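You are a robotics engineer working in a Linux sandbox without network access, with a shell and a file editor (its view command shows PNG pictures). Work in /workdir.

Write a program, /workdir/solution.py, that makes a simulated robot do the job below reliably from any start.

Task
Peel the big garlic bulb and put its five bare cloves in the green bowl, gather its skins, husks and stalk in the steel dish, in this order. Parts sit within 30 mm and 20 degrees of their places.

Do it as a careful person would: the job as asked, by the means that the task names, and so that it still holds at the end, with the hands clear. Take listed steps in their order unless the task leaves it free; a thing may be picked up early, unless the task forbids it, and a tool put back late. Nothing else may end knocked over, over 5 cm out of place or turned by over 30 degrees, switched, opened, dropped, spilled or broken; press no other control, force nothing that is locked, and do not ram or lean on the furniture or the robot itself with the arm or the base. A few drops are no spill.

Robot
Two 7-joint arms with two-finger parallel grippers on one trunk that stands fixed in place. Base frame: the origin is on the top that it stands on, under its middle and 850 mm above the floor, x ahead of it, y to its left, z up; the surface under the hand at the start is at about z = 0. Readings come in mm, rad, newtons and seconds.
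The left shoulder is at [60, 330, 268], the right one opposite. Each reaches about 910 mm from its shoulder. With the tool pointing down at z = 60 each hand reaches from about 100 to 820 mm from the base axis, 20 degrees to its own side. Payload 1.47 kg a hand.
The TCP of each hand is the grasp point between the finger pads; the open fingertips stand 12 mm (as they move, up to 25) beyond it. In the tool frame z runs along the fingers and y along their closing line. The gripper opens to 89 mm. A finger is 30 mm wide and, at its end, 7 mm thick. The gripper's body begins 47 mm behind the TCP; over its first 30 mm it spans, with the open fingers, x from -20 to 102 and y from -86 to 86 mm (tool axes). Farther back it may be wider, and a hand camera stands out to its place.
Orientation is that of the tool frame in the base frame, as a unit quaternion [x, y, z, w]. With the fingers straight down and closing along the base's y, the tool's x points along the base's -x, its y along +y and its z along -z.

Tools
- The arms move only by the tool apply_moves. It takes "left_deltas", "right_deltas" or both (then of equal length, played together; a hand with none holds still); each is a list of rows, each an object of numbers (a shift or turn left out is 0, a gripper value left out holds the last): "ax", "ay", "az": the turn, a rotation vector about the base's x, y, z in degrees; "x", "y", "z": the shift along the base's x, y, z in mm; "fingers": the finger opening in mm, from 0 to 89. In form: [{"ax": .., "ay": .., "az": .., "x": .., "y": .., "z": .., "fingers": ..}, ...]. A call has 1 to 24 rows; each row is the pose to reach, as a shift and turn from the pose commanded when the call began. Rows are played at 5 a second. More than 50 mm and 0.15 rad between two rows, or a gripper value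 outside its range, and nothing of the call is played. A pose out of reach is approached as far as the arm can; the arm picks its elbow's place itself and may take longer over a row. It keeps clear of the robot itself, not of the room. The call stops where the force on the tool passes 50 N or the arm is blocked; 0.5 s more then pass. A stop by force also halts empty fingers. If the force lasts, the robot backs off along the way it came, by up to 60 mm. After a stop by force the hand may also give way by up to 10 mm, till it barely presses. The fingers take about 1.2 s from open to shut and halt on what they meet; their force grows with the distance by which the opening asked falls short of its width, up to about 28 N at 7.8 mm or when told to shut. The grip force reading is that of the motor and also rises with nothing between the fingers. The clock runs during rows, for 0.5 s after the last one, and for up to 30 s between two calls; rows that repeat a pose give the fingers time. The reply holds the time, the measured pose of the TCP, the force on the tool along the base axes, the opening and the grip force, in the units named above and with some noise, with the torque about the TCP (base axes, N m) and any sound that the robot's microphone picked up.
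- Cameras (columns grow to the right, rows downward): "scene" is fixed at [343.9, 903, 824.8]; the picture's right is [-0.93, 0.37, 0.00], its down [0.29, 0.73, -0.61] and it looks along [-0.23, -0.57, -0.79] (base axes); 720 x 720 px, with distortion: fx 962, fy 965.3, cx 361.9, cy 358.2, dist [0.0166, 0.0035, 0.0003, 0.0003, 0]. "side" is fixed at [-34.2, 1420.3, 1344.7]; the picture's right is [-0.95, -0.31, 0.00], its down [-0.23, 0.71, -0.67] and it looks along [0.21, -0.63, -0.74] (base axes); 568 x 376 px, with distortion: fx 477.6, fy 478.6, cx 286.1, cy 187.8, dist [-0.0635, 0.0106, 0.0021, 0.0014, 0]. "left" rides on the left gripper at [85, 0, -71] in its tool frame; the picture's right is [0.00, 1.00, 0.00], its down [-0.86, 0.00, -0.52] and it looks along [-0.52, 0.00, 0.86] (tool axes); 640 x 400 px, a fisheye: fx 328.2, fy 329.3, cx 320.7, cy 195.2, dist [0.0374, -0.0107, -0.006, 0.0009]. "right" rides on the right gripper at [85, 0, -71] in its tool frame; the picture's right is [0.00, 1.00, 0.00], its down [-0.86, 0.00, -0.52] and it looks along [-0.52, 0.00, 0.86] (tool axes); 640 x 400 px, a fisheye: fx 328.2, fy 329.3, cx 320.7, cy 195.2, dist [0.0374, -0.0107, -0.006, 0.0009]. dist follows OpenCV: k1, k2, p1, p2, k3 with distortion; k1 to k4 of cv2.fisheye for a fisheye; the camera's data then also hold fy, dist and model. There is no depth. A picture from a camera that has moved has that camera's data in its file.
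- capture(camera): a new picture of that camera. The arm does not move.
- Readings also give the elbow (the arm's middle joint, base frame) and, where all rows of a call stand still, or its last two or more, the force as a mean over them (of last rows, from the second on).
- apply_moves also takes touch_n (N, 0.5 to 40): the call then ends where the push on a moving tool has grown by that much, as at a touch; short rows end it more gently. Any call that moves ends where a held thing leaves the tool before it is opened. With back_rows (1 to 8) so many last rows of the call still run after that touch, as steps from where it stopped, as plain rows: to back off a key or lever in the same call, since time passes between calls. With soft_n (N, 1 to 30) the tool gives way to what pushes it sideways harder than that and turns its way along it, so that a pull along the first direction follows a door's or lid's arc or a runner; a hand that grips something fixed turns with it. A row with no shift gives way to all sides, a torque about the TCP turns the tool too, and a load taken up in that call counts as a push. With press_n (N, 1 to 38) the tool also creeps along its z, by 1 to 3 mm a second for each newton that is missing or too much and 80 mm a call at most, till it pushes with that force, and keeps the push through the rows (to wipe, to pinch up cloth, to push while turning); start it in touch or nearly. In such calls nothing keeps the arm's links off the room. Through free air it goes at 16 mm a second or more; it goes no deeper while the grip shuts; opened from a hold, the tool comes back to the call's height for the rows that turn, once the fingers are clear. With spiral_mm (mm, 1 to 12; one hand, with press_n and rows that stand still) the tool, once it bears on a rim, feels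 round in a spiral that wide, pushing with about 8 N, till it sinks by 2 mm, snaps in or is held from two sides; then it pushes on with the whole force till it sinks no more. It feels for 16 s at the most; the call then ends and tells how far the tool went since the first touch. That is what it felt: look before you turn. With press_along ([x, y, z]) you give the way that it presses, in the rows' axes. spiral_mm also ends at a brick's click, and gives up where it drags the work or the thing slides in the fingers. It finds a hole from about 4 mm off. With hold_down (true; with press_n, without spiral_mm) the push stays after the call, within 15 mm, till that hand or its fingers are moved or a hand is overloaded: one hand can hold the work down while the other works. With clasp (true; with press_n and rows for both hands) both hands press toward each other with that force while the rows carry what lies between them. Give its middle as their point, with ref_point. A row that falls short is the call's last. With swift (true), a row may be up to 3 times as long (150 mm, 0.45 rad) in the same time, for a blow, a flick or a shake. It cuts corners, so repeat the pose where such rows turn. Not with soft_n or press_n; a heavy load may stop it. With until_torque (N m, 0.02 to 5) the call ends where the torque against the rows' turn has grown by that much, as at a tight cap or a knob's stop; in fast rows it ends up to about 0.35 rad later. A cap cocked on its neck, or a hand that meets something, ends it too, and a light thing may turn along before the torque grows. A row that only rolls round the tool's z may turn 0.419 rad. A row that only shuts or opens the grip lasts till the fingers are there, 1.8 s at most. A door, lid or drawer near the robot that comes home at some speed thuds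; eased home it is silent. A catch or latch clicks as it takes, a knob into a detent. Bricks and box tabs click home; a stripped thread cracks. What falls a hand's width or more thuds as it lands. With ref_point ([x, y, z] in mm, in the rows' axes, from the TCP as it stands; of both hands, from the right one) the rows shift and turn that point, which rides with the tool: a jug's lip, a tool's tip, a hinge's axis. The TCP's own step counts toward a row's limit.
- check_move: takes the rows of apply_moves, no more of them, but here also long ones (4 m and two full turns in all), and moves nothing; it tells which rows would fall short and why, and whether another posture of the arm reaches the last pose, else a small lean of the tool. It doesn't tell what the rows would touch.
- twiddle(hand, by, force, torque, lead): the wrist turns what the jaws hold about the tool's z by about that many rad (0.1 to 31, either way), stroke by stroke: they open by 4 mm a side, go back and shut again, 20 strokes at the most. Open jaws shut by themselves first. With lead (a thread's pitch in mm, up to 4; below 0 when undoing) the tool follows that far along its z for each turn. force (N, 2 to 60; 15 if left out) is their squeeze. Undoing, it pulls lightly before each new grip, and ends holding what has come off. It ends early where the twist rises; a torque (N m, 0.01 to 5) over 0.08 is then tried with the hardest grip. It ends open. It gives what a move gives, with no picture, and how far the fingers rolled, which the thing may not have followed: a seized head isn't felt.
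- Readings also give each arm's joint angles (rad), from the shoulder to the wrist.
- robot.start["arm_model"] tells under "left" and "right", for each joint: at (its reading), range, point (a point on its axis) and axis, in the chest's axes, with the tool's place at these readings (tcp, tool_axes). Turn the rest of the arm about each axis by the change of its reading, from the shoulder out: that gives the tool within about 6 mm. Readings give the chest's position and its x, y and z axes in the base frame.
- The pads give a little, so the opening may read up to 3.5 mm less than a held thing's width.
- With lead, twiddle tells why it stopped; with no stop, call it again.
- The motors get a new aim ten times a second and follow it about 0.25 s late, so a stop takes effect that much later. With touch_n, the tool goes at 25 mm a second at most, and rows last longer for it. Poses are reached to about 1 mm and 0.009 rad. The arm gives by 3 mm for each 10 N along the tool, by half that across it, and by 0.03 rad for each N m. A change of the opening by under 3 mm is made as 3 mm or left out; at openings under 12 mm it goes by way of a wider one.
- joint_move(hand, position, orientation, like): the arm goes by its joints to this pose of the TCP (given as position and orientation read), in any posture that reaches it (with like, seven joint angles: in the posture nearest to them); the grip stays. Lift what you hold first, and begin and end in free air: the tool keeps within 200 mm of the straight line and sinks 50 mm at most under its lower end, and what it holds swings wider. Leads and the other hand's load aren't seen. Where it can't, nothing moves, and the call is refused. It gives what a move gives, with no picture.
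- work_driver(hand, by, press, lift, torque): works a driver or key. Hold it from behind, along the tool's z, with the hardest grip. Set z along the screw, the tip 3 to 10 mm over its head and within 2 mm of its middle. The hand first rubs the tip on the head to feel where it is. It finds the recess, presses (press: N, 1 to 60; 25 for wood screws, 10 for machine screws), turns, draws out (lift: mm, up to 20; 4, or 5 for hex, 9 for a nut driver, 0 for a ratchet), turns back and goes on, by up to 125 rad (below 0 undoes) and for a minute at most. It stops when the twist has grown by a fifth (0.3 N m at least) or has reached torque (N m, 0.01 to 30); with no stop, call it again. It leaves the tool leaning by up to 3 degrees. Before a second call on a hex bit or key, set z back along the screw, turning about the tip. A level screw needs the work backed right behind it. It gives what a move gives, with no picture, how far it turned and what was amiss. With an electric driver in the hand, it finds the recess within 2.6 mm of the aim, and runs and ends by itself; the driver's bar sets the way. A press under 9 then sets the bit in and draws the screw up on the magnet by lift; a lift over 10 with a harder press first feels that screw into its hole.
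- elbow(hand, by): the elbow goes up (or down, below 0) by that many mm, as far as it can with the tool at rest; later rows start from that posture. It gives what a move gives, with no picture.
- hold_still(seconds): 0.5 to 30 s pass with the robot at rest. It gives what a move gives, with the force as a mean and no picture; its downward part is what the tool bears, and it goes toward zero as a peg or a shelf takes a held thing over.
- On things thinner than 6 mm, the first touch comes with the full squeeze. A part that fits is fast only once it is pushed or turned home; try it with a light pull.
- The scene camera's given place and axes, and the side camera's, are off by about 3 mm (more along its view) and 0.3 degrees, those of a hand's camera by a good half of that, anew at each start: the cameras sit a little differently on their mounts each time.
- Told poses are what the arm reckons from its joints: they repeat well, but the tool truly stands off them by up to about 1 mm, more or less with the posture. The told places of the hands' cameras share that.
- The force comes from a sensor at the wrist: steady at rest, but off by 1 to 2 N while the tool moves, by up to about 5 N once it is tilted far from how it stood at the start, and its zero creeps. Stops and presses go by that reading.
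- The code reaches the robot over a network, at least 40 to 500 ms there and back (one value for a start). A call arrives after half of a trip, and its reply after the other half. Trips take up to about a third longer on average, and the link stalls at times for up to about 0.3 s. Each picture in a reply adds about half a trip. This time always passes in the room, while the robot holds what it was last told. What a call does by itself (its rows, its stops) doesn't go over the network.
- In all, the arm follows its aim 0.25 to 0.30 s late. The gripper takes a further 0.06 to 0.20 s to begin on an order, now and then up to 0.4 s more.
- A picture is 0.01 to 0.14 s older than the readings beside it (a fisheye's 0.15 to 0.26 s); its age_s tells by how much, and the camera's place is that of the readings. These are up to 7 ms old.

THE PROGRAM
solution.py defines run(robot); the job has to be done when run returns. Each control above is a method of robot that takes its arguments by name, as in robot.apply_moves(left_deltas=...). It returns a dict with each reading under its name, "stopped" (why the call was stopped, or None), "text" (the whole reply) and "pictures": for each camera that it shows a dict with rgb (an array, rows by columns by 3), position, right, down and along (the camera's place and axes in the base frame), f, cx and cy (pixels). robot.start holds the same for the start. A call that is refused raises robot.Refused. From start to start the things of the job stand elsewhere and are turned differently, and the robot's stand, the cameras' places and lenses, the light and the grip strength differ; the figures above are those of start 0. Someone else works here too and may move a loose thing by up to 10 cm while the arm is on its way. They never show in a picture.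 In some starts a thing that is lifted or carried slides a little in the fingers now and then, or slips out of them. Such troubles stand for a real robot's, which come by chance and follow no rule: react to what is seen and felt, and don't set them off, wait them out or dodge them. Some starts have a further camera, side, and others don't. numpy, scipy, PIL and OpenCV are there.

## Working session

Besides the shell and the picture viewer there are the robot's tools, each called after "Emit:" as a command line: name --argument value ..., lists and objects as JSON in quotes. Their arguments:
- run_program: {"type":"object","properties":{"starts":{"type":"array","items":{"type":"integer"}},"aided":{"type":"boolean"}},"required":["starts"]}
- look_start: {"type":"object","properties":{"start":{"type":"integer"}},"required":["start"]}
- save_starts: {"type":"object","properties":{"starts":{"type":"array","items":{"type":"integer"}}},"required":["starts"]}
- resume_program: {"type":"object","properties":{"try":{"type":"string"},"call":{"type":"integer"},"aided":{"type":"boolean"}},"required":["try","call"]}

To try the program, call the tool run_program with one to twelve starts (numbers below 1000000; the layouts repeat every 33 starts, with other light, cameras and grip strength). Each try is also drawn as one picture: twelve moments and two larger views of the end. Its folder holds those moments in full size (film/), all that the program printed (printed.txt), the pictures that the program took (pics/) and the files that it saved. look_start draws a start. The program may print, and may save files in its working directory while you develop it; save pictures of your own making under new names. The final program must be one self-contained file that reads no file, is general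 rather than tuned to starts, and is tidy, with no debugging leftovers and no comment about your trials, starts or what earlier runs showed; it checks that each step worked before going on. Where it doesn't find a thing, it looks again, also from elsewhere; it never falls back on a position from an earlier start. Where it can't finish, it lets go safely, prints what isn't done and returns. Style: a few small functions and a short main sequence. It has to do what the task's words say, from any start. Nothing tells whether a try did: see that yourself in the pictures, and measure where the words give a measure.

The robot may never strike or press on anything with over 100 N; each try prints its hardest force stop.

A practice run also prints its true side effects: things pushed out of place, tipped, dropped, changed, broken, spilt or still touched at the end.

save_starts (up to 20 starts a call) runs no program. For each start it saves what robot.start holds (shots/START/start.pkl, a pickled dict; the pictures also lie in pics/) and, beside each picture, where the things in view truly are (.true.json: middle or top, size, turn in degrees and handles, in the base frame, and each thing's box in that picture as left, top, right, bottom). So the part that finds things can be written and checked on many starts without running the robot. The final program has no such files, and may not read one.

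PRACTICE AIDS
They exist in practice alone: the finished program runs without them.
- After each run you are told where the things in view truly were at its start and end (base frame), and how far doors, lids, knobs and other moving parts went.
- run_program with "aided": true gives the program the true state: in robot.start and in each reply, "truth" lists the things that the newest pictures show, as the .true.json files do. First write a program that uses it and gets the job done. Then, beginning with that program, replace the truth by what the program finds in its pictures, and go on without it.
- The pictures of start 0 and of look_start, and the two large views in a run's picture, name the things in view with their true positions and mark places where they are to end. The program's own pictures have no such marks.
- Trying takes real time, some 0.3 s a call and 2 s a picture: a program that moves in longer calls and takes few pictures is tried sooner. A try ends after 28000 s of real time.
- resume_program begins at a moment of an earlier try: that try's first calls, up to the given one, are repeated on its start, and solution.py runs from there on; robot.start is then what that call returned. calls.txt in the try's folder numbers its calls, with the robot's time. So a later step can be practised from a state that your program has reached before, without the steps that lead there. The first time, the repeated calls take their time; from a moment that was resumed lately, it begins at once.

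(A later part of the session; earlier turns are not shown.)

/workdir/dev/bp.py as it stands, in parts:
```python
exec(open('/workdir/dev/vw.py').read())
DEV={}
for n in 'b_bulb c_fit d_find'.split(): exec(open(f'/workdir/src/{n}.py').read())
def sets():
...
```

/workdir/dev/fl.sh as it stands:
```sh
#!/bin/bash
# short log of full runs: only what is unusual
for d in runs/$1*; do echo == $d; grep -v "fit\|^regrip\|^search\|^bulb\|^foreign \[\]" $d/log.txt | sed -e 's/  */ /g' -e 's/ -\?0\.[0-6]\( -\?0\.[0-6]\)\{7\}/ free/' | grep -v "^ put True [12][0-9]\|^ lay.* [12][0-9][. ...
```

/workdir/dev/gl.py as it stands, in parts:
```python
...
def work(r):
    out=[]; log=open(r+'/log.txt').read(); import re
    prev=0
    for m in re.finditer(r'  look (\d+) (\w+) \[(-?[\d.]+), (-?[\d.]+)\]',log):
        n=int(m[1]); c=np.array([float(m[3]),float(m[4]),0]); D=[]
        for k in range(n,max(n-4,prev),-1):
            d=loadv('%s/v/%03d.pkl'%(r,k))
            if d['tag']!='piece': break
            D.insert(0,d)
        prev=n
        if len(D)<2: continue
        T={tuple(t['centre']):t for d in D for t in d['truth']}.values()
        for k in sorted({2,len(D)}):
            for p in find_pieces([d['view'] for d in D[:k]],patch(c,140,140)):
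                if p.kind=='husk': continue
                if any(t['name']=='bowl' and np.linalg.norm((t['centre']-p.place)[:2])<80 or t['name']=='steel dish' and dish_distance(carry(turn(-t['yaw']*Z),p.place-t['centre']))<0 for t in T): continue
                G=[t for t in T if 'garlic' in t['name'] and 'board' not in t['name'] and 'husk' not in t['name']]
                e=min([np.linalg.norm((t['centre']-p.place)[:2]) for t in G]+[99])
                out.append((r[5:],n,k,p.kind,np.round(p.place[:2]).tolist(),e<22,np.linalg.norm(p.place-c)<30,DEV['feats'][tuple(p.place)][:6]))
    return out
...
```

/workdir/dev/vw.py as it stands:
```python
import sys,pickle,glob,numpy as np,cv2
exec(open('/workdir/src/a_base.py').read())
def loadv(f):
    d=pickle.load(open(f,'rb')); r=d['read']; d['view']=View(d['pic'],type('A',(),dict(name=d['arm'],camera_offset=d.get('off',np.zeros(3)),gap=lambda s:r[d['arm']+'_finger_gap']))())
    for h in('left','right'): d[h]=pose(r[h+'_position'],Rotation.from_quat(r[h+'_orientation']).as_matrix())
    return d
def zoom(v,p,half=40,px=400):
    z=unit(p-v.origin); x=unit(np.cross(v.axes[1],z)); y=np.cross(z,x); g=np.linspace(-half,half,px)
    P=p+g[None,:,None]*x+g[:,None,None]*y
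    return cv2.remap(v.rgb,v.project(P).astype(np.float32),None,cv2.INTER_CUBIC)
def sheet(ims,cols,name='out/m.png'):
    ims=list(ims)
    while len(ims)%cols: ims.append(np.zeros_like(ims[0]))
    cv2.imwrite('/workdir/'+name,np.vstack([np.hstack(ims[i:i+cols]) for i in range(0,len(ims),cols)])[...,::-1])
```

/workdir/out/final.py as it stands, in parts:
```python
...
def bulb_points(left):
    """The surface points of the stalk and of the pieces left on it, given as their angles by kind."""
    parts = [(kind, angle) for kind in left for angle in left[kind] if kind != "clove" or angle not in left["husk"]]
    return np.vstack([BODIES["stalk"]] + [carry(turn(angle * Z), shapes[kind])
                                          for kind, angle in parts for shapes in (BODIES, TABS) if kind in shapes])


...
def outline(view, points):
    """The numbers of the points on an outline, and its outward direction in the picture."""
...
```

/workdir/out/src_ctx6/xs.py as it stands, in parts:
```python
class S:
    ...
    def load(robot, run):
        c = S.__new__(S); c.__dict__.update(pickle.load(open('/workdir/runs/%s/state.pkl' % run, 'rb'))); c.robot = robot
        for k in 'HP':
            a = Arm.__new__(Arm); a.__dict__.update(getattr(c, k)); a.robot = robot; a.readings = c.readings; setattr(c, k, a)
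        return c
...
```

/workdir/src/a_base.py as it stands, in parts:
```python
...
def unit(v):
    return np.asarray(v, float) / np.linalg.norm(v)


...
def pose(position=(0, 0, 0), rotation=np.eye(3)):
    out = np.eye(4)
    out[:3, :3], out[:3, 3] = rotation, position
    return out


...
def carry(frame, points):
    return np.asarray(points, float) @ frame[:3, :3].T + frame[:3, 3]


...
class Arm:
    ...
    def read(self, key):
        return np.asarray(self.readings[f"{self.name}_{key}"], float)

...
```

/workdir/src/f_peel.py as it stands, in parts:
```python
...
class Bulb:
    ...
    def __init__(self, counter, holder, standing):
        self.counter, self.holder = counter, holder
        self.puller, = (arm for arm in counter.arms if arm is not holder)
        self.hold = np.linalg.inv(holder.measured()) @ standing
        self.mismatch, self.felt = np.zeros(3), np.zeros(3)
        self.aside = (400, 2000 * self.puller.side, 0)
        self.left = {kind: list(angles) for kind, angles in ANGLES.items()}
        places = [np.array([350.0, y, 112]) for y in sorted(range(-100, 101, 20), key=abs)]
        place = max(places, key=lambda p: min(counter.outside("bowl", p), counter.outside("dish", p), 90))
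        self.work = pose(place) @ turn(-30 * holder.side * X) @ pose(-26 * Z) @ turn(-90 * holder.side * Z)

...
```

Emit:
run_program --starts '[3300,3308,3319,3322,3326,6601]' --aided true

```text
start 3300: the program ran to its end; ended at 1677 s after 933 calls; force stops 0; side effects: none; picture: runs/110_start3300/film.png
truly, at the start (base frame, mm): bowl middle [256.0, 72.0, 34.0], turned -173.0 degrees; steel dish middle [186.0, 521.0, 30.0], turned -138.0 degrees; purple garlic husk middle [192.0, 251.0, 38.0], turned -82.0 degrees; purple garlic husk middle [199.0, 268.0, 38.0], turned -82.0 degrees; purple garlic husk middle [187.0, 282.0, 38.0], turned -82.0 degrees; purple garlic husk middle [166.0, 276.0, 38.0], turned -82.0 degrees; purple garlic husk middle [170.0, 251.0, 38.0], turned -82.0 degrees; big garlic skin middle [185.0, 250.0, 32.0], turned -82.0 degrees; big garlic skin middle [180.0, 281.0, 32.0], turned -82.0 degrees; big garlic stalk middle [183.0, 266.0, 52.0], turned -82.0 degrees; little garlic board middle [183.0, 266.0, 4.0], turned -82.0 degrees
truly, at the end (base frame, mm): bowl middle [256.0, 72.0, 34.0], turned -173.0 degrees; big garlic clove middle [278.0, 65.0, 15.0], turned 17.0 degrees; big garlic clove middle [254.0, 94.0, 10.0], turned 46.0 degrees; big garlic clove middle [238.0, 79.0, 15.0], turned -136.0 degrees; big garlic clove middle [256.0, 58.0, 14.0], turned 129.0 degrees; big garlic clove middle [283.0, 90.0, 15.0], turned 66.0 degrees; steel dish middle [186.0, 521.0, 30.0], turned -138.0 degrees; purple garlic husk middle [152.0, 525.0, 12.0], turned -30.0 degrees; purple garlic husk middle [155.0, 557.0, 14.0], turned 28.0 degrees; purple garlic husk middle [211.0, 495.0, 12.0], turned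 -91.0 degrees; purple garlic husk middle [199.0, 581.0, 17.0], turned -19.0 degrees; purple garlic husk middle [218.0, 516.0, 33.0], turned 154.0 degrees; big garlic skin middle [185.0, 451.0, 18.0], turned -22.0 degrees; big garlic skin middle [218.0, 531.0, 19.0], turned 154.0 degrees; big garlic stalk middle [163.0, 515.0, 11.0], turned -29.0 degrees; mortar middle [248.0, -612.0, 45.0], turned -90.0 degrees

start 3308: the program ran to its end; ended at 1517 s after 879 calls; force stops 0; side effects: none; picture: runs/110_start3308/film.png
truly, at the start (base frame, mm): bowl middle [209.0, -46.0, 34.0], turned 132.0 degrees; steel dish middle [241.0, 502.0, 30.0], turned -116.0 degrees; purple garlic husk middle [206.0, 168.0, 38.0], turned -95.0 degrees; purple garlic husk middle [216.0, 183.0, 38.0], turned -95.0 degrees; purple garlic husk middle [208.0, 200.0, 38.0], turned -95.0 degrees; purple garlic husk middle [186.0, 198.0, 38.0], turned -95.0 degrees; purple garlic husk middle [184.0, 173.0, 38.0], turned -95.0 degrees; big garlic skin middle [199.0, 169.0, 32.0], turned -95.0 degrees; big garlic skin middle [201.0, 200.0, 32.0], turned -95.0 degrees; big garlic stalk middle [200.0, 184.0, 52.0], turned -95.0 degrees; little garlic board middle [200.0, 184.0, 4.0], turned -95.0 degrees
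truly, at the end (base frame, mm): bowl middle [209.0, -46.0, 34.0], turned 132.0 degrees; big garlic clove middle [228.0, -52.0, 15.0], turned -63.0 degrees; big garlic clove middle [194.0, -28.0, 15.0], turned -167.0 degrees; big garlic clove middle [208.0, -63.0, 15.0], turned 0.0 degrees; big garlic clove middle [195.0, -51.0, 15.0], turned 134.0 degrees; big garlic clove middle [213.0, -34.0, 13.0], turned 30.0 degrees; steel dish middle [241.0, 502.0, 30.0], turned -116.0 degrees; purple garlic husk middle [191.0, 473.0, 22.0], turned 112.0 degrees; purple garlic husk middle [199.0, 505.0, 14.0], turned -17.0 degrees; purple garlic husk middle [265.0, 499.0, 12.0], turned -95.0 degrees; purple garlic husk middle [234.0, 472.0, 30.0], turned 178.0 degrees; purple garlic husk middle [294.0, 537.0, 17.0], turned 121.0 degrees; big garlic skin middle [213.0, 466.0, 19.0], turned 120.0 degrees; big garlic skin middle [250.0, 575.0, 18.0], turned -60.0 degrees; big garlic stalk middle [225.0, 546.0, 11.0], turned 99.0 degrees; mortar middle [248.0, -712.0, 45.0], turned -90.0 degrees

start 3319: the program ran to its end; ended at 1259 s after 816 calls; force stops 0; side effects: none; picture: runs/110_start3319/film.png
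truly, at the start (base frame, mm): bowl middle [341.0, 126.0, 34.0], turned -14.0 degrees; steel dish middle [118.0, 529.0, 30.0], turned -118.0 degrees; purple garlic husk middle [227.0, 297.0, 38.0], turned -95.0 degrees; purple garlic husk middle [238.0, 312.0, 38.0], turned -95.0 degrees; purple garlic husk middle [230.0, 328.0, 38.0], turned -95.0 degrees; purple garlic husk middle [208.0, 328.0, 38.0], turned -96.0 degrees; purple garlic husk middle [206.0, 302.0, 38.0], turned -96.0 degrees; big garlic skin middle [220.0, 298.0, 32.0], turned -96.0 degrees; big garlic skin middle [223.0, 329.0, 32.0], turned -96.0 degrees; big garlic stalk middle [222.0, 313.0, 52.0], turned -96.0 degrees
truly, at the end (base frame, mm): bowl middle [341.0, 125.0, 34.0], turned -14.0 degrees; big garlic clove middle [331.0, 105.0, 15.0], turned 33.0 degrees; big garlic clove middle [328.0, 123.0, 17.0], turned -174.0 degrees; big garlic clove middle [325.0, 142.0, 15.0], turned -120.0 degrees; big garlic clove middle [357.0, 136.0, 9.0], turned 98.0 degrees; big garlic clove middle [351.0, 115.0, 10.0], turned -14.0 degrees; steel dish middle [118.0, 529.0, 30.0], turned -118.0 degrees; purple garlic husk middle [87.0, 546.0, 15.0], turned 168.0 degrees; purple garlic husk middle [120.0, 506.0, 14.0], turned 158.0 degrees; purple garlic husk middle [155.0, 517.0, 20.0], turned 174.0 degrees; purple garlic husk middle [155.0, 566.0, 27.0], turned -118.0 degrees; purple garlic husk middle [94.0, 515.0, 23.0], turned 45.0 degrees; big garlic skin middle [86.0, 492.0, 19.0], turned 157.0 degrees; big garlic skin middle [146.0, 550.0, 19.0], turned 179.0 degrees; big garlic stalk middle [105.0, 558.0, 11.0], turned 14.0 degrees; mortar middle [248.0, -612.0, 45.0], turned -90.0 degrees

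start 3322: the program ran to its end; ended at 1721 s after 866 calls; force stops 0; side effects: none; picture: runs/110_start3322/film.png
truly, at the start (base frame, mm): bowl middle [191.0, -39.0, 34.0], turned -167.0 degrees; big garlic clove middle [238.0, 201.0, 26.0], turned -119.0 degrees; steel dish middle [272.0, 490.0, 30.0], turned -128.0 degrees; purple garlic husk middle [224.0, 174.0, 38.0], turned -119.0 degrees; purple garlic husk middle [240.0, 183.0, 38.0], turned -119.0 degrees; purple garlic husk middle [239.0, 201.0, 38.0], turned -119.0 degrees; purple garlic husk middle [219.0, 209.0, 38.0], turned -119.0 degrees; purple garlic husk middle [206.0, 187.0, 38.0], turned -119.0 degrees; big garlic skin middle [218.0, 177.0, 32.0], turned -119.0 degrees; big garlic skin middle [233.0, 205.0, 32.0], turned -119.0 degrees; big garlic stalk middle [226.0, 191.0, 52.0], turned -119.0 degrees; little garlic board middle [226.0, 191.0, 4.0], turned -119.0 degrees
truly, at the end (base frame, mm): bowl middle [191.0, -39.0, 34.0], turned -167.0 degrees; big garlic clove middle [194.0, -51.0, 15.0], turned 30.0 degrees; big garlic clove middle [185.0, -31.0, 15.0], turned -167.0 degrees; big garlic clove middle [166.0, -56.0, 17.0], turned 97.0 degrees; big garlic clove middle [203.0, -12.0, 15.0], turned 34.0 degrees; big garlic clove middle [209.0, -63.0, 16.0], turned -144.0 degrees; steel dish middle [272.0, 490.0, 30.0], turned -128.0 degrees; purple garlic husk middle [214.0, 476.0, 15.0], turned 134.0 degrees; purple garlic husk middle [244.0, 518.0, 14.0], turned -47.0 degrees; purple garlic husk middle [294.0, 471.0, 15.0], turned 110.0 degrees; purple garlic husk middle [275.0, 558.0, 17.0], turned -43.0 degrees; purple garlic husk middle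 [329.0, 518.0, 20.0], turned 113.0 degrees; big garlic skin middle [267.0, 402.0, 18.0], turned -65.0 degrees; big garlic skin middle [303.0, 514.0, 19.0], turned 98.0 degrees; big garlic stalk middle [268.0, 478.0, 19.0], turned -34.0 degrees; mortar middle [248.0, -712.0, 45.0], turned -90.0 degrees

start 3326: the program ran to its end; ended at 806 s after 523 calls; force stops 0; side effects: none; picture: runs/110_start3326/film.png
truly, at the start (base frame, mm): bowl middle [207.0, -108.0, 34.0], turned -146.0 degrees; steel dish middle [253.0, 428.0, 30.0], turned -132.0 degrees; purple garlic husk middle [223.0, 174.0, 38.0], turned -108.0 degrees; purple garlic husk middle [237.0, 186.0, 38.0], turned -108.0 degrees; purple garlic husk middle [233.0, 204.0, 38.0], turned -108.0 degrees; purple garlic husk middle [211.0, 208.0, 38.0], turned -108.0 degrees; purple garlic husk middle [203.0, 184.0, 38.0], turned -108.0 degrees; big garlic skin middle [217.0, 176.0, 32.0], turned -108.0 degrees; big garlic skin middle [226.0, 206.0, 32.0], turned -108.0 degrees; big garlic stalk middle [221.0, 191.0, 52.0], turned -108.0 degrees; little garlic board middle [221.0, 191.0, 4.0], turned -108.0 degrees
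truly, at the end (base frame, mm): bowl middle [207.0, -108.0, 34.0], turned -146.0 degrees; big garlic clove middle [348.0, -74.0, 17.0], turned -122.0 degrees; big garlic clove middle [362.0, -68.0, 18.0], turned -125.0 degrees; big garlic clove middle [364.0, -51.0, 18.0], turned -125.0 degrees; big garlic clove middle [327.0, -28.0, 9.0], turned -70.0 degrees; big garlic clove middle [332.0, -60.0, 18.0], turned -125.0 degrees; steel dish middle [253.0, 428.0, 30.0], turned -132.0 degrees; purple garlic husk middle [347.0, -76.0, 30.0], turned -122.0 degrees; purple garlic husk middle [398.0, 219.0, 10.0], turned -86.0 degrees; purple garlic husk middle [366.0, 280.0, 11.0], turned -113.0 degrees; purple garlic husk middle [398.0, 102.0, 13.0], turned 66.0 degrees; purple garlic husk middle [339.0, 145.0, 13.0], turned 53.0 degrees; big garlic skin middle [400.0, 354.0, 15.0], turned -79.0 degrees; big garlic skin middle [339.0, -14.0, 21.0], turned -74.0 degrees; big garlic stalk middle [350.0, -59.0, 44.0], turned -125.0 degrees; mortar middle [248.0, -712.0, 45.0], turned -90.0 degrees
Not done: a husk doesn't come off.
Not known to be in the bowl: 5 clove(s).
Not known to be in the dish: 2 skin(s).
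Not known to be in the dish: 5 husk(s).
Not known to be in the dish: 1 stalk(s).

start 6601: the program ran to its end; ended at 1383 s after 798 calls; force stops 2, the hardest at 50 N; side effects: none; picture: runs/110_start6601/film.png
truly, at the start (base frame, mm): bowl middle [272.0, -340.0, 34.0], turned -83.0 degrees; steel dish middle [206.0, 88.0, 30.0], turned -23.0 degrees; purple garlic husk middle [206.0, -183.0, 38.0], turned -101.0 degrees; purple garlic husk middle [218.0, -169.0, 38.0], turned -101.0 degrees; purple garlic husk middle [212.0, -152.0, 38.0], turned -101.0 degrees; purple garlic husk middle [190.0, -151.0, 38.0], turned -101.0 degrees; purple garlic husk middle [185.0, -176.0, 38.0], turned -101.0 degrees; big garlic skin middle [199.0, -182.0, 32.0], turned -101.0 degrees; big garlic skin middle [205.0, -151.0, 32.0], turned -101.0 degrees; big garlic stalk middle [202.0, -166.0, 52.0], turned -101.0 degrees
truly, at the end (base frame, mm): bowl middle [272.0, -340.0, 34.0], turned -83.0 degrees; big garlic clove middle [255.0, -329.0, 15.0], turned 40.0 degrees; big garlic clove middle [266.0, -316.0, 15.0], turned 129.0 degrees; big garlic clove middle [289.0, -342.0, 10.0], turned 94.0 degrees; big garlic clove middle [304.0, -355.0, 17.0], turned -104.0 degrees; big garlic clove middle [257.0, -358.0, 9.0], turned 39.0 degrees; steel dish middle [206.0, 88.0, 30.0], turned -23.0 degrees; purple garlic husk middle [224.0, 84.0, 17.0], turned 19.0 degrees; purple garlic husk middle [198.0, 68.0, 13.0], turned -121.0 degrees; purple garlic husk middle [225.0, 115.0, 12.0], turned 158.0 degrees; purple garlic husk middle [174.0, 151.0, 17.0], turned -150.0 degrees; purple garlic husk middle [238.0, 35.0, 17.0], turned -157.0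 degrees; big garlic skin middle [258.0, 77.0, 19.0], turned 33.0 degrees; big garlic skin middle [146.0, 95.0, 17.0], turned 32.0 degrees; big garlic stalk middle [146.0, 67.0, 11.0], turned -139.0 degrees; garlic bulb middle [251.0, 655.0, 27.0], turned -80.0 degrees
```

```bash
cd /workdir && dev/fl.sh 110 200
```

```text
== runs/110_start3300
 locate bulb [186, 260] 0.16 last [190, 262] true [183, 266]
husk 90 | g8.9<pop> v-0.1 -0.5 -0.5 0.6 0.9 f0 B o CL <snap> o AGAIN
husk 90 | g8.9<pop> v0.5 -0 1.3 f0 B o CL <snap> o AGAIN
husk 90 | g8.9 v-0.4 0.3 0.3 1.4 f-0 B<pop> o CL <snap> o AGAIN
husk 18 | g8.9<pop> v0 0 -0 0.5 0.8<snap> f-0 B o<pop> CL <snap> o<pop> AGAIN
clove 90 at [330. -50.] gap 14 touch 0.3 <pop><snap> 741.2
clove 162 at [400. -70.] gap 17 touch 0.3 <pop> 756.2
clove 234 at [ 350. -110.] gap 15 touch -0 <pop> 773.1
inspect clove [(18, 0.24), (90, 0.97), (90, 1), (90, 0.99), (90, 1), (162, 0.49), (162, 0.16), (234, 0), (306, 0)] [90]
clove 90 at [ 320. -160.] gap 14 touch 2.9 <pop> 874.2
inspect clove [(18, 0.75), (18, 0.96), (18, 0.87), (18, 0), (90, 0.99), (90, 1), (90, 1), (90, 1), (162, 0.25), (234, 0), (306, 0)] [90]
clove 90 at [330. -50.] gap 10 touch -0.8 2.9 6.7 8.8 9.8 9.2 10.1 971
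stalk -45 at [ 340. -200.] gap 18 touch 2.2
pick clove left open 38 clear 7 z 26.8 gap 22.1
pick clove left open 41 clear 3 z 26.2 gap 22.8
stock [('skin', [400, 480]), ('skin', [370, 400]), ('husk', [400, 330]), ('husk', [360, 270]), ('husk', [400, 210]), ('husk', [400, 140]), ('husk', [400, 50]), ('stalk', [340, -200])] {'clove': 5, 'sk
stock [] {'clove': 5, 'skin': 2, 'husk': 5, 'stalk': 1}
DONE 1676.8 elbow (-83, [192, 259, 200], [-0.4, 0.2, -0.9])
== runs/110_start3308
 locate bulb [204, 178] 0.12 last [204, 180] true [200, 184]
husk 90 | g8.7<pop> v0.1 -0.1 -0.2 0.1 0.1 -0 1.6 f0 B o CL <snap> o AGAIN
husk 234 | g8.7<pop> v-0.2 -0.3 -0.3 -0.3 -0 -0 0.9 f0 B o CL <snap> o AGAIN
 lay husk [400, 120] 11.2 False 30.2 546.7
clove 234 at [350. -70.] gap 15 touch -0.9 <pop><snap> 687.9
clove 306 at [ 400. -100.] gap 20 touch 2.6 <pop, pop> 705.9
stalk -26 at [ 340. -160.] gap 18 touch 1.1
 look 77 clove [350, -70] 
 look 79 clove [400, -100] clove [-15, 7] [312, 18, 17] (clove 4); clove [8, -2] [364, 19, 18] (clove 5)
pick clove right open 40 clear 16 z 50.7 FAILED gap 40.1 
 look 81 clove [408, -102] clove [-23, 8] [320, 19, 16] (clove 4); clove [0, 0] [384, 20, 18] (clove 5)
pick clove right open 43 clear 9 z 26.2 gap 24.3
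stock [('skin', [400, 460]), ('skin', [370, 380]), ('husk', [400, 310]), ('husk', [360, 250]), ('husk', [400, 190]), ('husk', [330, 180]), ('husk', [379, 133]), ('stalk', [340, -160]), ('husk', [413, 
stock [('skin', [400, 460]), ('skin', [370, 380]), ('husk', [400, 310]), ('husk', [360, 250]), ('husk', [400, 190]), ('husk', [330, 180]), ('husk', [379, 133]), ('stalk', [340, -160]), ('husk', [413, 
pick husk left open 56 clear 4 z 26.5 gap 28.9
 look 125 husk [379, 133] 
 STOP left 1425.1 stopped (left hand): the held thing left the tool; the commanded pose is now the measured 
 put False 20 [253.5, 493.2, 102.4] 1427.7
stock [('husk', [359, 476])] {'clove': 5, 'skin': 2, 'husk': 5, 'stalk': 1}
stock [] {'clove': 5, 'skin': 2, 'husk': 6, 'stalk': 1}
DONE 1517.1 elbow (-82, [350, -400, 330], [0.1, 0, -1])
== runs/110_start3319
 lay husk [360, 270] 14.38 False 31.8 283.4
clove 90 at [340. -10.] gap 15 touch -1.1 <pop><snap> 497.2
inspect clove [(18, 0.63), (18, 0.92), (18, 0.89), (18, 0), (90, 1), (90, 1), (90, 0.99), (90, 1), (162, 0.33), (162, 0.09), (234, 0), (306, 0)] [90]
stalk 5 at [ 400. -210.] gap 15 touch 3
 look 85 clove [340, -130] husk [-84, 128] [552, 28, 19] ( husk 16); clove [-4, -23] [376, 21, 18] (clove 1)
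 look 97 stalk [124, 683] 
stock [('skin', [400, 480]), ('skin', [370, 400]), ('husk', [400, 330]), ('husk', [337, 275]), ('husk', [210, 60]), ('husk', [260, 10]), ('husk', [160, 10]), ('stalk', [400, -210]), ('husk', [373, 233
 look 113 husk [337, 275] 
pick husk left open 65 clear 7 z 26.7 gap 29.7
stock [] {'clove': 5, 'skin': 2, 'husk': 5, 'stalk': 1}
DONE 1258.6 elbow (-82, [337, 275, 200], [0, 0, -1])
== runs/110_start3322
 locate bulb [232, 190] 0.12 last [230, 192] true [226, 191]
husk 234 | g8.7<pop> v0 0.1 0.3 1.3 f0 B o CL <snap> o AGAIN
husk 234 | g8.7<pop> v-0.1 -0.1 0.2 1.2 f0 B o CL <snap> o AGAIN
stalk 1 at [ 400. -190.] gap 17 touch 0.3
pick clove right open 43 clear 9 z 26.9 gap 24.9
 look 76 clove [340, -50] 
pick clove right open 40 clear 1 z 43.4 FAILED gap 40 
pick clove right open 42 clear 1 z 37.1 FAILED gap 42.9 
 look 82 clove [415, -95] clove [-23, 18] [396, 21, 18] (clove 1); clove [2, 0] [420, 21, 20] (clove 1)
pick clove right open 43 clear 1 z 45.7 FAILED gap 42.9 
 look 84 clove [392, -78] clove [-8, -29] [408, 20, 20] (clove 6); clove [0, 0] [372, 20, 19] (clove 2)
 SHORT right 1104 11.87 [393.1, -75.8, 35.4] [0.6, 0.2, 0.1, 2.4, -0, 0.5, 1.1]
pick clove right open 41 clear 1 z 35.4 FAILED gap 0 
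 SHORT right 1106.4 11.08 [393.1, -75.8, 35.4] [0.6, 0.2, 0.1, 2.4, -0, 0.5, 1.1]
pick clove right open 43 clear 1 z 25.9 gap 24.4
stock [('skin', [400, 390]), ('skin', [370, 310]), ('husk', [400, 240]), ('husk', [350, 190]), ('husk', [400, 140]), ('husk', [330, 120]), ('husk', [400, 70]), ('stalk', [400, -190])] {'clove': 5, 'sk
stock [] {'clove': 5, 'skin': 2, 'husk': 5, 'stalk': 1}
DONE 1720.4 elbow (-83, [350, -400, 330], [0.1, 0, -1])
== runs/110_start3326
 locate bulb [226, 184] 0.13 last [226, 188] true [221, 191]
skin 0 | g18.5<pop> v-0.6 -0.3 -0.2 0.7<snap> f0 B o AGAIN
skin 0 | g18.5<pop> v-0.2 -0.1 0.1 0.3 0.2 1.4<snap> f0 B<pop, pop, pop, pop><snap> o<pop> AGAIN
skin 0 | g18.5 v-0.8 -0 0.2 1.3 f0.3 B<snap> o<pop> AGAIN <snap>
skin 0 | g18.5<pop> v0.2 -0 0.4 1.1 f0.3 B<snap> o AGAIN
skin 180 | g0 v-0.1 False
inspect skin [(0, 0), (180, 0.75)] [0]
skin 0 | g18.5<pop, pop> v-0.4 free True <snap>
husk 162 | g8.9<pop> v-0.5 -0.1 -0 -0.1 -0.1 -0.1 -0.1 1.7 f0.3 B o CL <snap> o AGAIN
husk 90 | g8.9 v-2 0.4 0.5 1.5 f1.1 B o CL <snap> o AGAIN
 lay husk [400, 210] 13.24 False 32.4 450.7
husk 18 | g8.5 v-0.5 -0.2 -0.1 1 f1.1 B o CL <snap> o<pop> AGAIN
husk 18 | g0 v0 False
husk 234 | g8.9 v0 -0.1 0 1.2 f0.7 B o CL o AGAIN
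inspect husk [(162, 0), (90, 0), (18, 0.98), (306, 0), (234, 0)] [18]
husk 18 | g0 v-0 False
inspect husk [(162, 0), (90, 0), (18, 0.98), (306, 0), (234, 0)] [18]
husk 18 | g0 v0 False
inspect husk [(162, 0), (90, 0), (18, 0.97), (306, 0), (234, 0)] [18]
husk 18 | g0 v-0.3 False
inspect husk [(162, 0), (90, 0), (18, 0.98), (306, 0), (234, 0)] [18]
GIVEUP a husk doesn't come off 789.4
== runs/110_start6601
foreign [('skin', [250, 656])]
skin 180 | g18.8<pop> v-0.2 0.2 0.2 1.6<pop> f0 B<snap, snap> o AGAIN
 lay husk [400, 210] 13.23 False 32.1 344.4
husk 234 | g8.7<pop> v0.2 0.3 0.1 1.2 f0 B o CL <snap> o AGAIN
clove 306 at [ 400. -170.] gap 13 touch -1.7 <pop> 633.3
stalk -30 at [330. -50.] gap 5 touch -2.1
pick clove right open 39 clear 2 z 26.4 gap 21.3
pick clove right open 42 clear 0 z 26.6 gap 24.4
 STOP right 832.3 stopped in row 1 (right hand): the force on the tool passed its limit at 50 N (the reading
pick clove right open 40 clear 1 z 34.8 gap 16
 STOP right 910.3 stopped in row 3 (right hand): the force on the tool passed its limit at 50 N (the reading
pick clove right open 42 clear 1 z 35 FAILED gap 10.4 
pick clove right open 40 clear 1 z 26.6 gap 22.1
stock [('skin', [400, 480]), ('skin', [370, 400]), ('husk', [400, 330]), ('husk', [360, 270]), ('husk', [379, 198]), ('husk', [400, 130]), ('husk', [400, 60]), ('stalk', [330, -50]), ('husk', [422, 19
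 look 108 husk [379, 198] 
stock [] {'clove': 6, 'skin': 2, 'husk': 5, 'stalk': 1}
DONE 1382.3 elbow (-83, [350, -400, 330], [0.1, 0, -1])
```

```bash
cd /workdir && cat runs/110_start3326/log.txt | cut -c1-220; python3 - <<'E'
import pickle,glob
for f in sorted(glob.glob('/workdir/runs/110_start3326/v/*.pkl')):
    d=pickle.load(open(f,'rb')); print(f[-7:-4],d['tag'],d['arm'][0],end='; ')
E
```

```text
search {'bulb': [226.0, 188.0], 'bowl': [208.0, -110.0], 'dish': [256.0, 428.0]}
foreign []
   locate bulb [226.0, 184.0] 0.13 last [226.0, 188.0] true [221.0, 191.0]
bulb [223.2, 186.0] -111.0 true ([221.0, 191.0, 52.0], -108.0)
regrip 68.0 [359.3, -120.2, -4.5] 20.0
bulb [358.4, -115.8] -126.0 true ([358.0, -116.0, 44.0], -128.0)
regrip 107.2 [360.2, -119.3, -8.0] 20.0
   fit [1.3, 0.1, 0.4, -0.3, -0.1, -2.5, -0.9, 0.7, 2.1, 1.0, 1.9, 4.6, 0.2, 0.3, 0.1] 0.42
   fit [0.5, -0.4, -0.4, 0.3, 0.0, -1.2] 0.41
skin 0  | g18.5<pop> v-0.6 -0.3 -0.2 0.7<snap> f0.0 B o AGAIN  up s2 h5 c0
   fit [-0.0, 0.1, 0.9, 0.0, 1.2, 0.4] 0.4
skin 0  | g18.5<pop> v-0.2 -0.1 0.1 0.3 0.2 1.4<snap> f0.0 B<pop, pop, pop, pop><snap> o<pop> AGAIN  up s2 h5 c0
   fit [-1.5, -0.5, -0.0, 0.5, -2.9, -1.4] 0.31
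skin 0  | g18.5 v-0.8 -0.0 0.2 1.3 f0.3 B<snap> o<pop> AGAIN <snap> up s1 h5 c3
   fit [0.4, 0.6, -0.2, -0.2, 0.1, 0.8] 0.32
skin 0  | g18.5<pop> v0.2 -0.0 0.4 1.1 f0.3 B<snap> o AGAIN  up s1 h5 c3
   fit [-0.4, -0.5, 0.2, 0.8, -0.4, -0.5] 0.27
skin 180  | g0.0 v-0.1 False  up s1 h5 c3
   fit [0.9, 0.3, -0.1, 0.0, 3.0, 0.3] 0.36
inspect skin [(0, 0.0), (180, 0.75)] [0]
   fit [0.2, -0.1, -0.0, 0.1, 0.3, 0.4] 0.36
skin 0  | g18.5<pop, pop> v-0.4 -0.3 -0.6 -0.4 -0.1 -0.1 -0.1 0.0 -0.1 True <snap> up s1 h5 c3
   lay skin [400.0, 350.0] 17.4 True 49.6 274.2
   fit [-0.5, -0.7, 0.3, 0.5, -0.2, -2.1] 0.35
inspect skin [(0, 0.94), (180, 0.76)] []
   fit [0.3, 1.0, -0.6, -1.0, 0.3, 2.2] 0.27
husk 162  | g8.9<pop> v-0.5 -0.1 -0.0 -0.1 -0.1 -0.1 -0.1 1.7 f0.3 B o CLAMP g29.6 [-0.  -1.2 -3.9] <snap> o AGAIN  up s0 h5 c5
   fit [-0.3, -0.2, -0.3, -0.1, -0.6, 2.1] 0.25
husk 162  | g8.9<pop> v-0.1 -0.0 0.1 0.0 0.0 0.1 -0.3 -0.1 -0.1 cream 0.00 purple 0.52 True  up s0 h5 c5
   lay husk [370.0, 280.0] 20.0 True 31.7 366.4
   fit [-0.1, 0.8, 0.4, 0.1, -0.7, -0.4] 0.27
husk 90  | g8.9 v-2.0 0.4 0.5 1.5 f1.1 B o CLAMP g29.6 [-0.4 -0.6 -3.3] <snap> o AGAIN  up s0 h4 c5
   fit [0.6, 0.1, -0.7, -0.8, 0.5, -0.4] 0.3
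husk 90  | g8.9<pop> v0.2 0.1 0.1 0.1 0.2 0.1 -0.0 -0.1 0.2 cream 0.00 purple 0.75 True  up s0 h4 c5
   lay husk [400.0, 210.0] 13.24 False 32.4 450.7
   fit [-0.5, -1.0, 0.8, 0.8, -0.9, -3.7] 0.25
husk 18  | g8.5 v-0.5 -0.2 -0.1 1.0 f1.1 B o CLAMP g30.3 [-0.4 -0.6 -3.2] <snap> o<pop> AGAIN  up s0 h3 c5
   fit [0.2, -0.2, -0.1, 0.2, 0.3, -1.7] 0.25
husk 18  | g0.0 v0.0 False  up s0 h3 c5
   fit [-0.3, 0.4, -0.7, -0.9, -0.7, 1.1] 0.23
husk 306  | g8.9<pop> v-0.0 0.1 0.3 0.2 0.1 0.2 0.1 0.1 0.1 cream 0.00 purple 0.60 True  up s0 h3 c5
   lay husk [340.0, 140.0] 11.09 True 31.6 549.5
   fit [0.3, 0.4, 0.2, -0.0, 1.7, 0.5] 0.35
husk 234  | g8.9 v0.0 -0.1 0.0 1.2 f0.7 B o CLAMP g30.0 [-1.2 -0.1 -2.4]  o AGAIN  up s0 h2 c5
   fit [0.7, 0.1, 0.4, -0.2, 0.4, -0.3] 0.35
husk 234  | g8.9<pop> v-0.0 -0.0 0.1 0.1 -0.0 0.1 0.1 0.1 0.2 cream 0.00 purple 0.71 True  up s0 h2 c5
   lay husk [400.0, 100.0] 12.18 True 31.6 636.2
   fit [0.1, -0.9, 0.5, 0.7, 0.2, -1.9] 0.44
inspect husk [(162, 0.0), (90, 0.0), (18, 0.98), (306, 0.0), (234, 0.0)] [18]
   fit [-0.4, -0.0, -0.4, 0.0, -0.8, -1.1] 0.32
husk 18  | g0.0 v-0.0 False  up s0 h1 c5
   fit [-0.2, 0.3, 0.3, 0.2, -0.1, -0.6] 0.4
inspect husk [(162, 0.0), (90, 0.0), (18, 0.98), (306, 0.0), (234, 0.0)] [18]
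   fit [-0.2, -0.9, -0.4, 0.6, -0.5, -1.8] 0.27
husk 18  | g0.0 v0.0 False  up s0 h1 c5
   fit [0.1, 0.8, 0.5, -0.4, 0.4, -0.5] 0.39
inspect husk [(162, 0.0), (90, 0.0), (18, 0.97), (306, 0.0), (234, 0.0)] [18]
   fit [-0.1, -0.7, -0.9, 0.4, 0.1, -0.7] 0.3
husk 18  | g0.0 v-0.3 False  up s0 h1 c5
   fit [0.2, 1.1, 0.7, -0.7, -0.2, -0.1] 0.43
inspect husk [(162, 0.0), (90, 0.0), (18, 0.98), (306, 0.0), (234, 0.0)] [18]
GIVEUP a husk doesn't come off 789.4
001 survey l; 002 survey l; 003 survey r; 004 survey r; 005 bulb l; 006 bulb l; 007 bulb r; 008 bulb r; 009 cal l; 010 cal l; 011 cal r; 012 cal l; 013 cal l; 014 cal r; 015 aim-skin-0 l; 016 aim-skin-0 r; 017 aim-skin-0 l; 018 aim-skin-0 r; 019 aim-skin-0 l; 020 aim-skin-0 r; 021 aim-skin-0 l; 022 aim-skin-0 r; 023 aim-skin-180 l; 024 aim-skin-180 r; 025 sight l; 026 sight r; 027 bears-skin-0 l; 028 bears-skin-180 l; 029 aim-skin-0 l; 030 aim-skin-0 r; 031 sight l; 032 sight r; 033 bears-skin-0 l; 034 bears-skin-180 l; 035 aim-husk-162 l; 036 aim-husk-162 r; 037 clamp l; 038 aim-husk-162 l; 039 aim-husk-162 r; 040 inside r; 041 aim-husk-90 l; 042 aim-husk-90 r; 043 clamp l; 044 aim-husk-90 l; 045 aim-husk-90 r; 046 inside r; 047 aim-husk-18 l; 048 aim-husk-18 r; 049 clamp l; 050 aim-husk-18 l; 051 aim-husk-18 r; 052 aim-husk-306 l; 053 aim-husk-306 r; 054 inside r; 055 aim-husk-234 l; 056 aim-husk-234 r; 057 clamp l; 058 aim-husk-234 l; 059 aim-husk-234 r; 060 inside r; 061 sight l; 062 sight r; 063 bears-husk-162 l; 064 bears-husk-90 l; 065 bears-husk-18 l; 066 bears-husk-306 l; 067 bears-husk-234 l; 068 aim-husk-18 l; 069 aim-husk-18 r; 070 sight l; 071 sight r; 072 bears-husk-162 l; 073 bears-husk-90 l; 074 bears-husk-18 l; 075 bears-husk-306 l; 076 bears-husk-234 l; 077 aim-husk-18 l; 078 aim-husk-18 r; 079 sight l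; 080 sight r; 081 bears-husk-162 l; 082 bears-husk-90 l; 083 bears-husk-18 l; 084 bears-husk-306 l; 085 bears-husk-234 l; 086 aim-husk-18 l; 087 aim-husk-18 r; 088 sight l; 089 sight r; 090 bears-husk-162 l; 091 bears-husk-90 l; 092 bears-husk-18 l; 093 bears-husk-306 l; 094 bears-husk-234 l; 
```

```bash
cd /workdir && cat > dev/zs.py <<'E'
# zs.py run n1,n2,... [half] [cols] : zoom on the stalk's true place (or given x,y,z)
exec(open('/workdir/dev/vw.py').read())
run=glob.glob('/workdir/runs/'+sys.argv[1]+'*')[0]; half=float(sys.argv[3]) if len(sys.argv)>3 else 45; cols=int(sys.argv[4]) if len(sys.argv)>4 else 4
ims=[]
for n in sys.argv[2].split(','):
    d=loadv(run+'/v/%03d.pkl'%int(n))
    if len(sys.argv)>5: p=np.array(eval(sys.argv[5]),float)
    else:
        e=d['extra']; p=carry(d[e['holder']]@e['hold'],35*Z) if isinstance(e,dict) else np.array([t for t in d['truth'] if 'stalk' in t['name']][0]['centre'],float)
    im=zoom(d['view'],p,half,300).copy(); cv2.putText(im,n+' '+d['tag'],(4,16),0,0.5,(255,255,0),1); ims.append(im)
sheet(ims,cols)
E
python3 dev/zs.py 110_start3326 15,16,17,18,19,20,47,48,49,50,51,65,68,69,77,78
```

```text
(no output)
```

View /workdir/out/m.png

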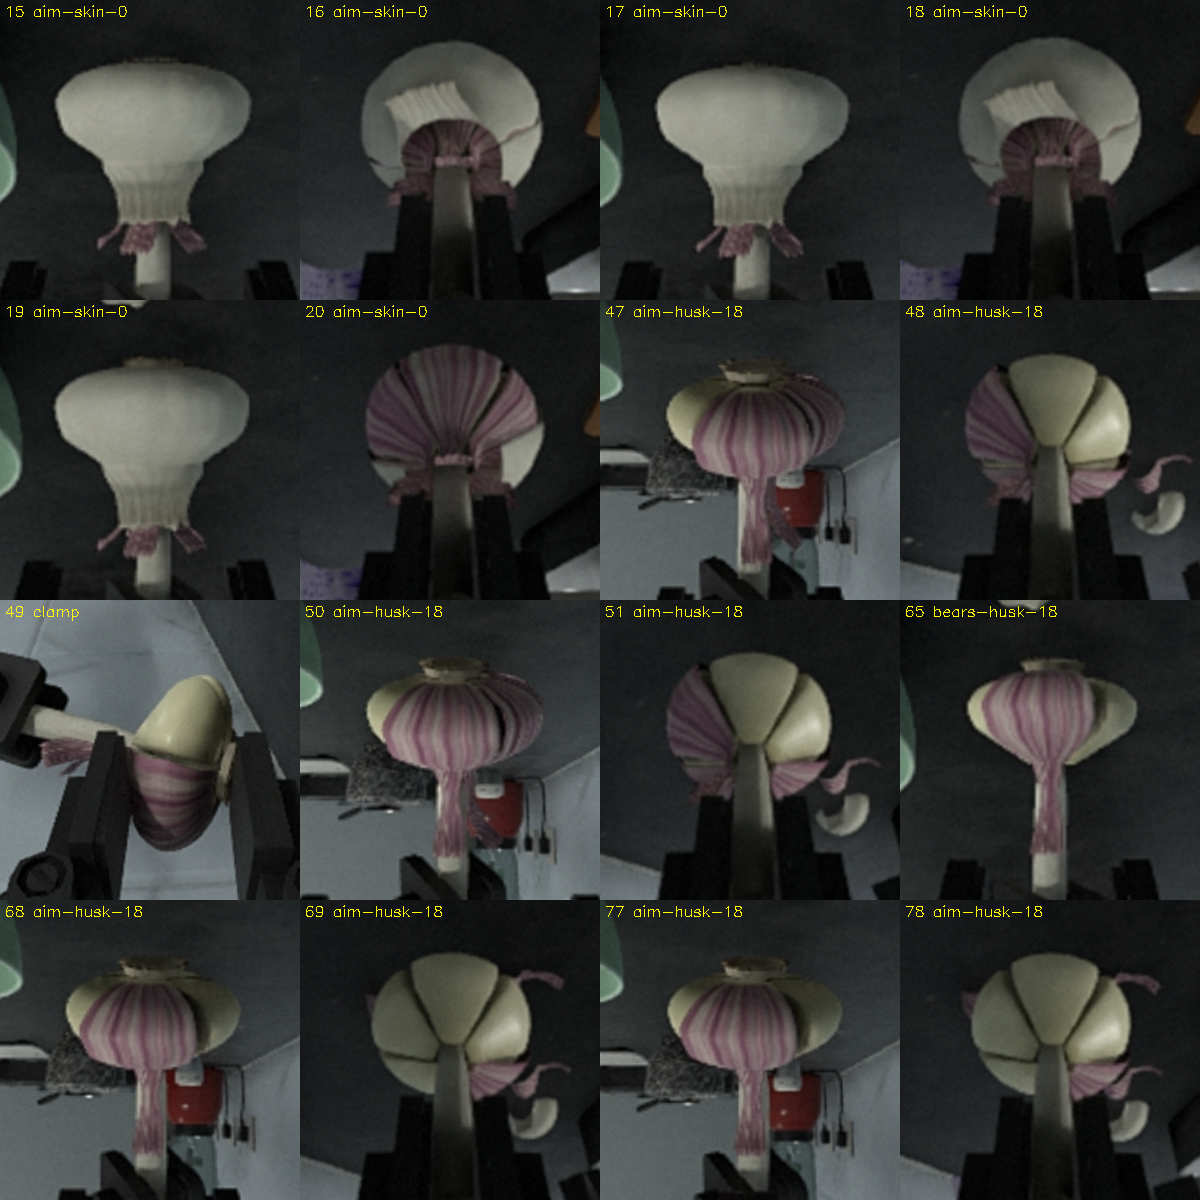

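```bash
cd /workdir && cat > dev/zo.py <<'E'
# overlay of model outlines
exec(open('/workdir/dev/vw.py').read())
DEV={}
for n in 'b_bulb c_fit d_find'.split(): exec(open(f'/workdir/src/{n}.py').read())
run=glob.glob('/workdir/runs/'+sys.argv[1]+'*')[0]; half=42; px=400; ims=[]
for n in sys.argv[2].split(','):
    d=loadv(run+'/v/%03d.pkl'%int(n)); e=d['extra']; v=d['view']
    F=pose(e['mismatch']*(d['arm']!=e['holder']))@d[e['holder']]@e['hold']; p=carry(F,38*Z)
    im=zoom(v,p,half,px).copy(); im=np.uint8(255*(im/255.)**0.7)
    left=e['left']
    if len(sys.argv)>3: left=dict(left,husk=eval(sys.argv[3]))
    P=carry(F,bulb_points(left)); k,_=outline(v,P)
    z=unit(p-v.origin); x=unit(np.cross(v.axes[1],z)); y=np.cross(z,x); Q=P[k]-v.origin; Q=Q/(Q@z)[:,None]*np.linalg.norm(p-v.origin)
    for a,b in zip(Q@x,Q@y): cv2.circle(im,(int((a/half+1)*px/2),int((b/half+1)*px/2)),1,(0,255,0),-1)
    cv2.putText(im,n+' '+d['tag'],(4,16),0,0.5,(255,255,0),1); ims.append(im)
sheet(ims,3)
E
python3 dev/zo.py 110_start3326 63,64,65,66,67,68,70,41,47 '[18]'
```

```text
(no output)
```

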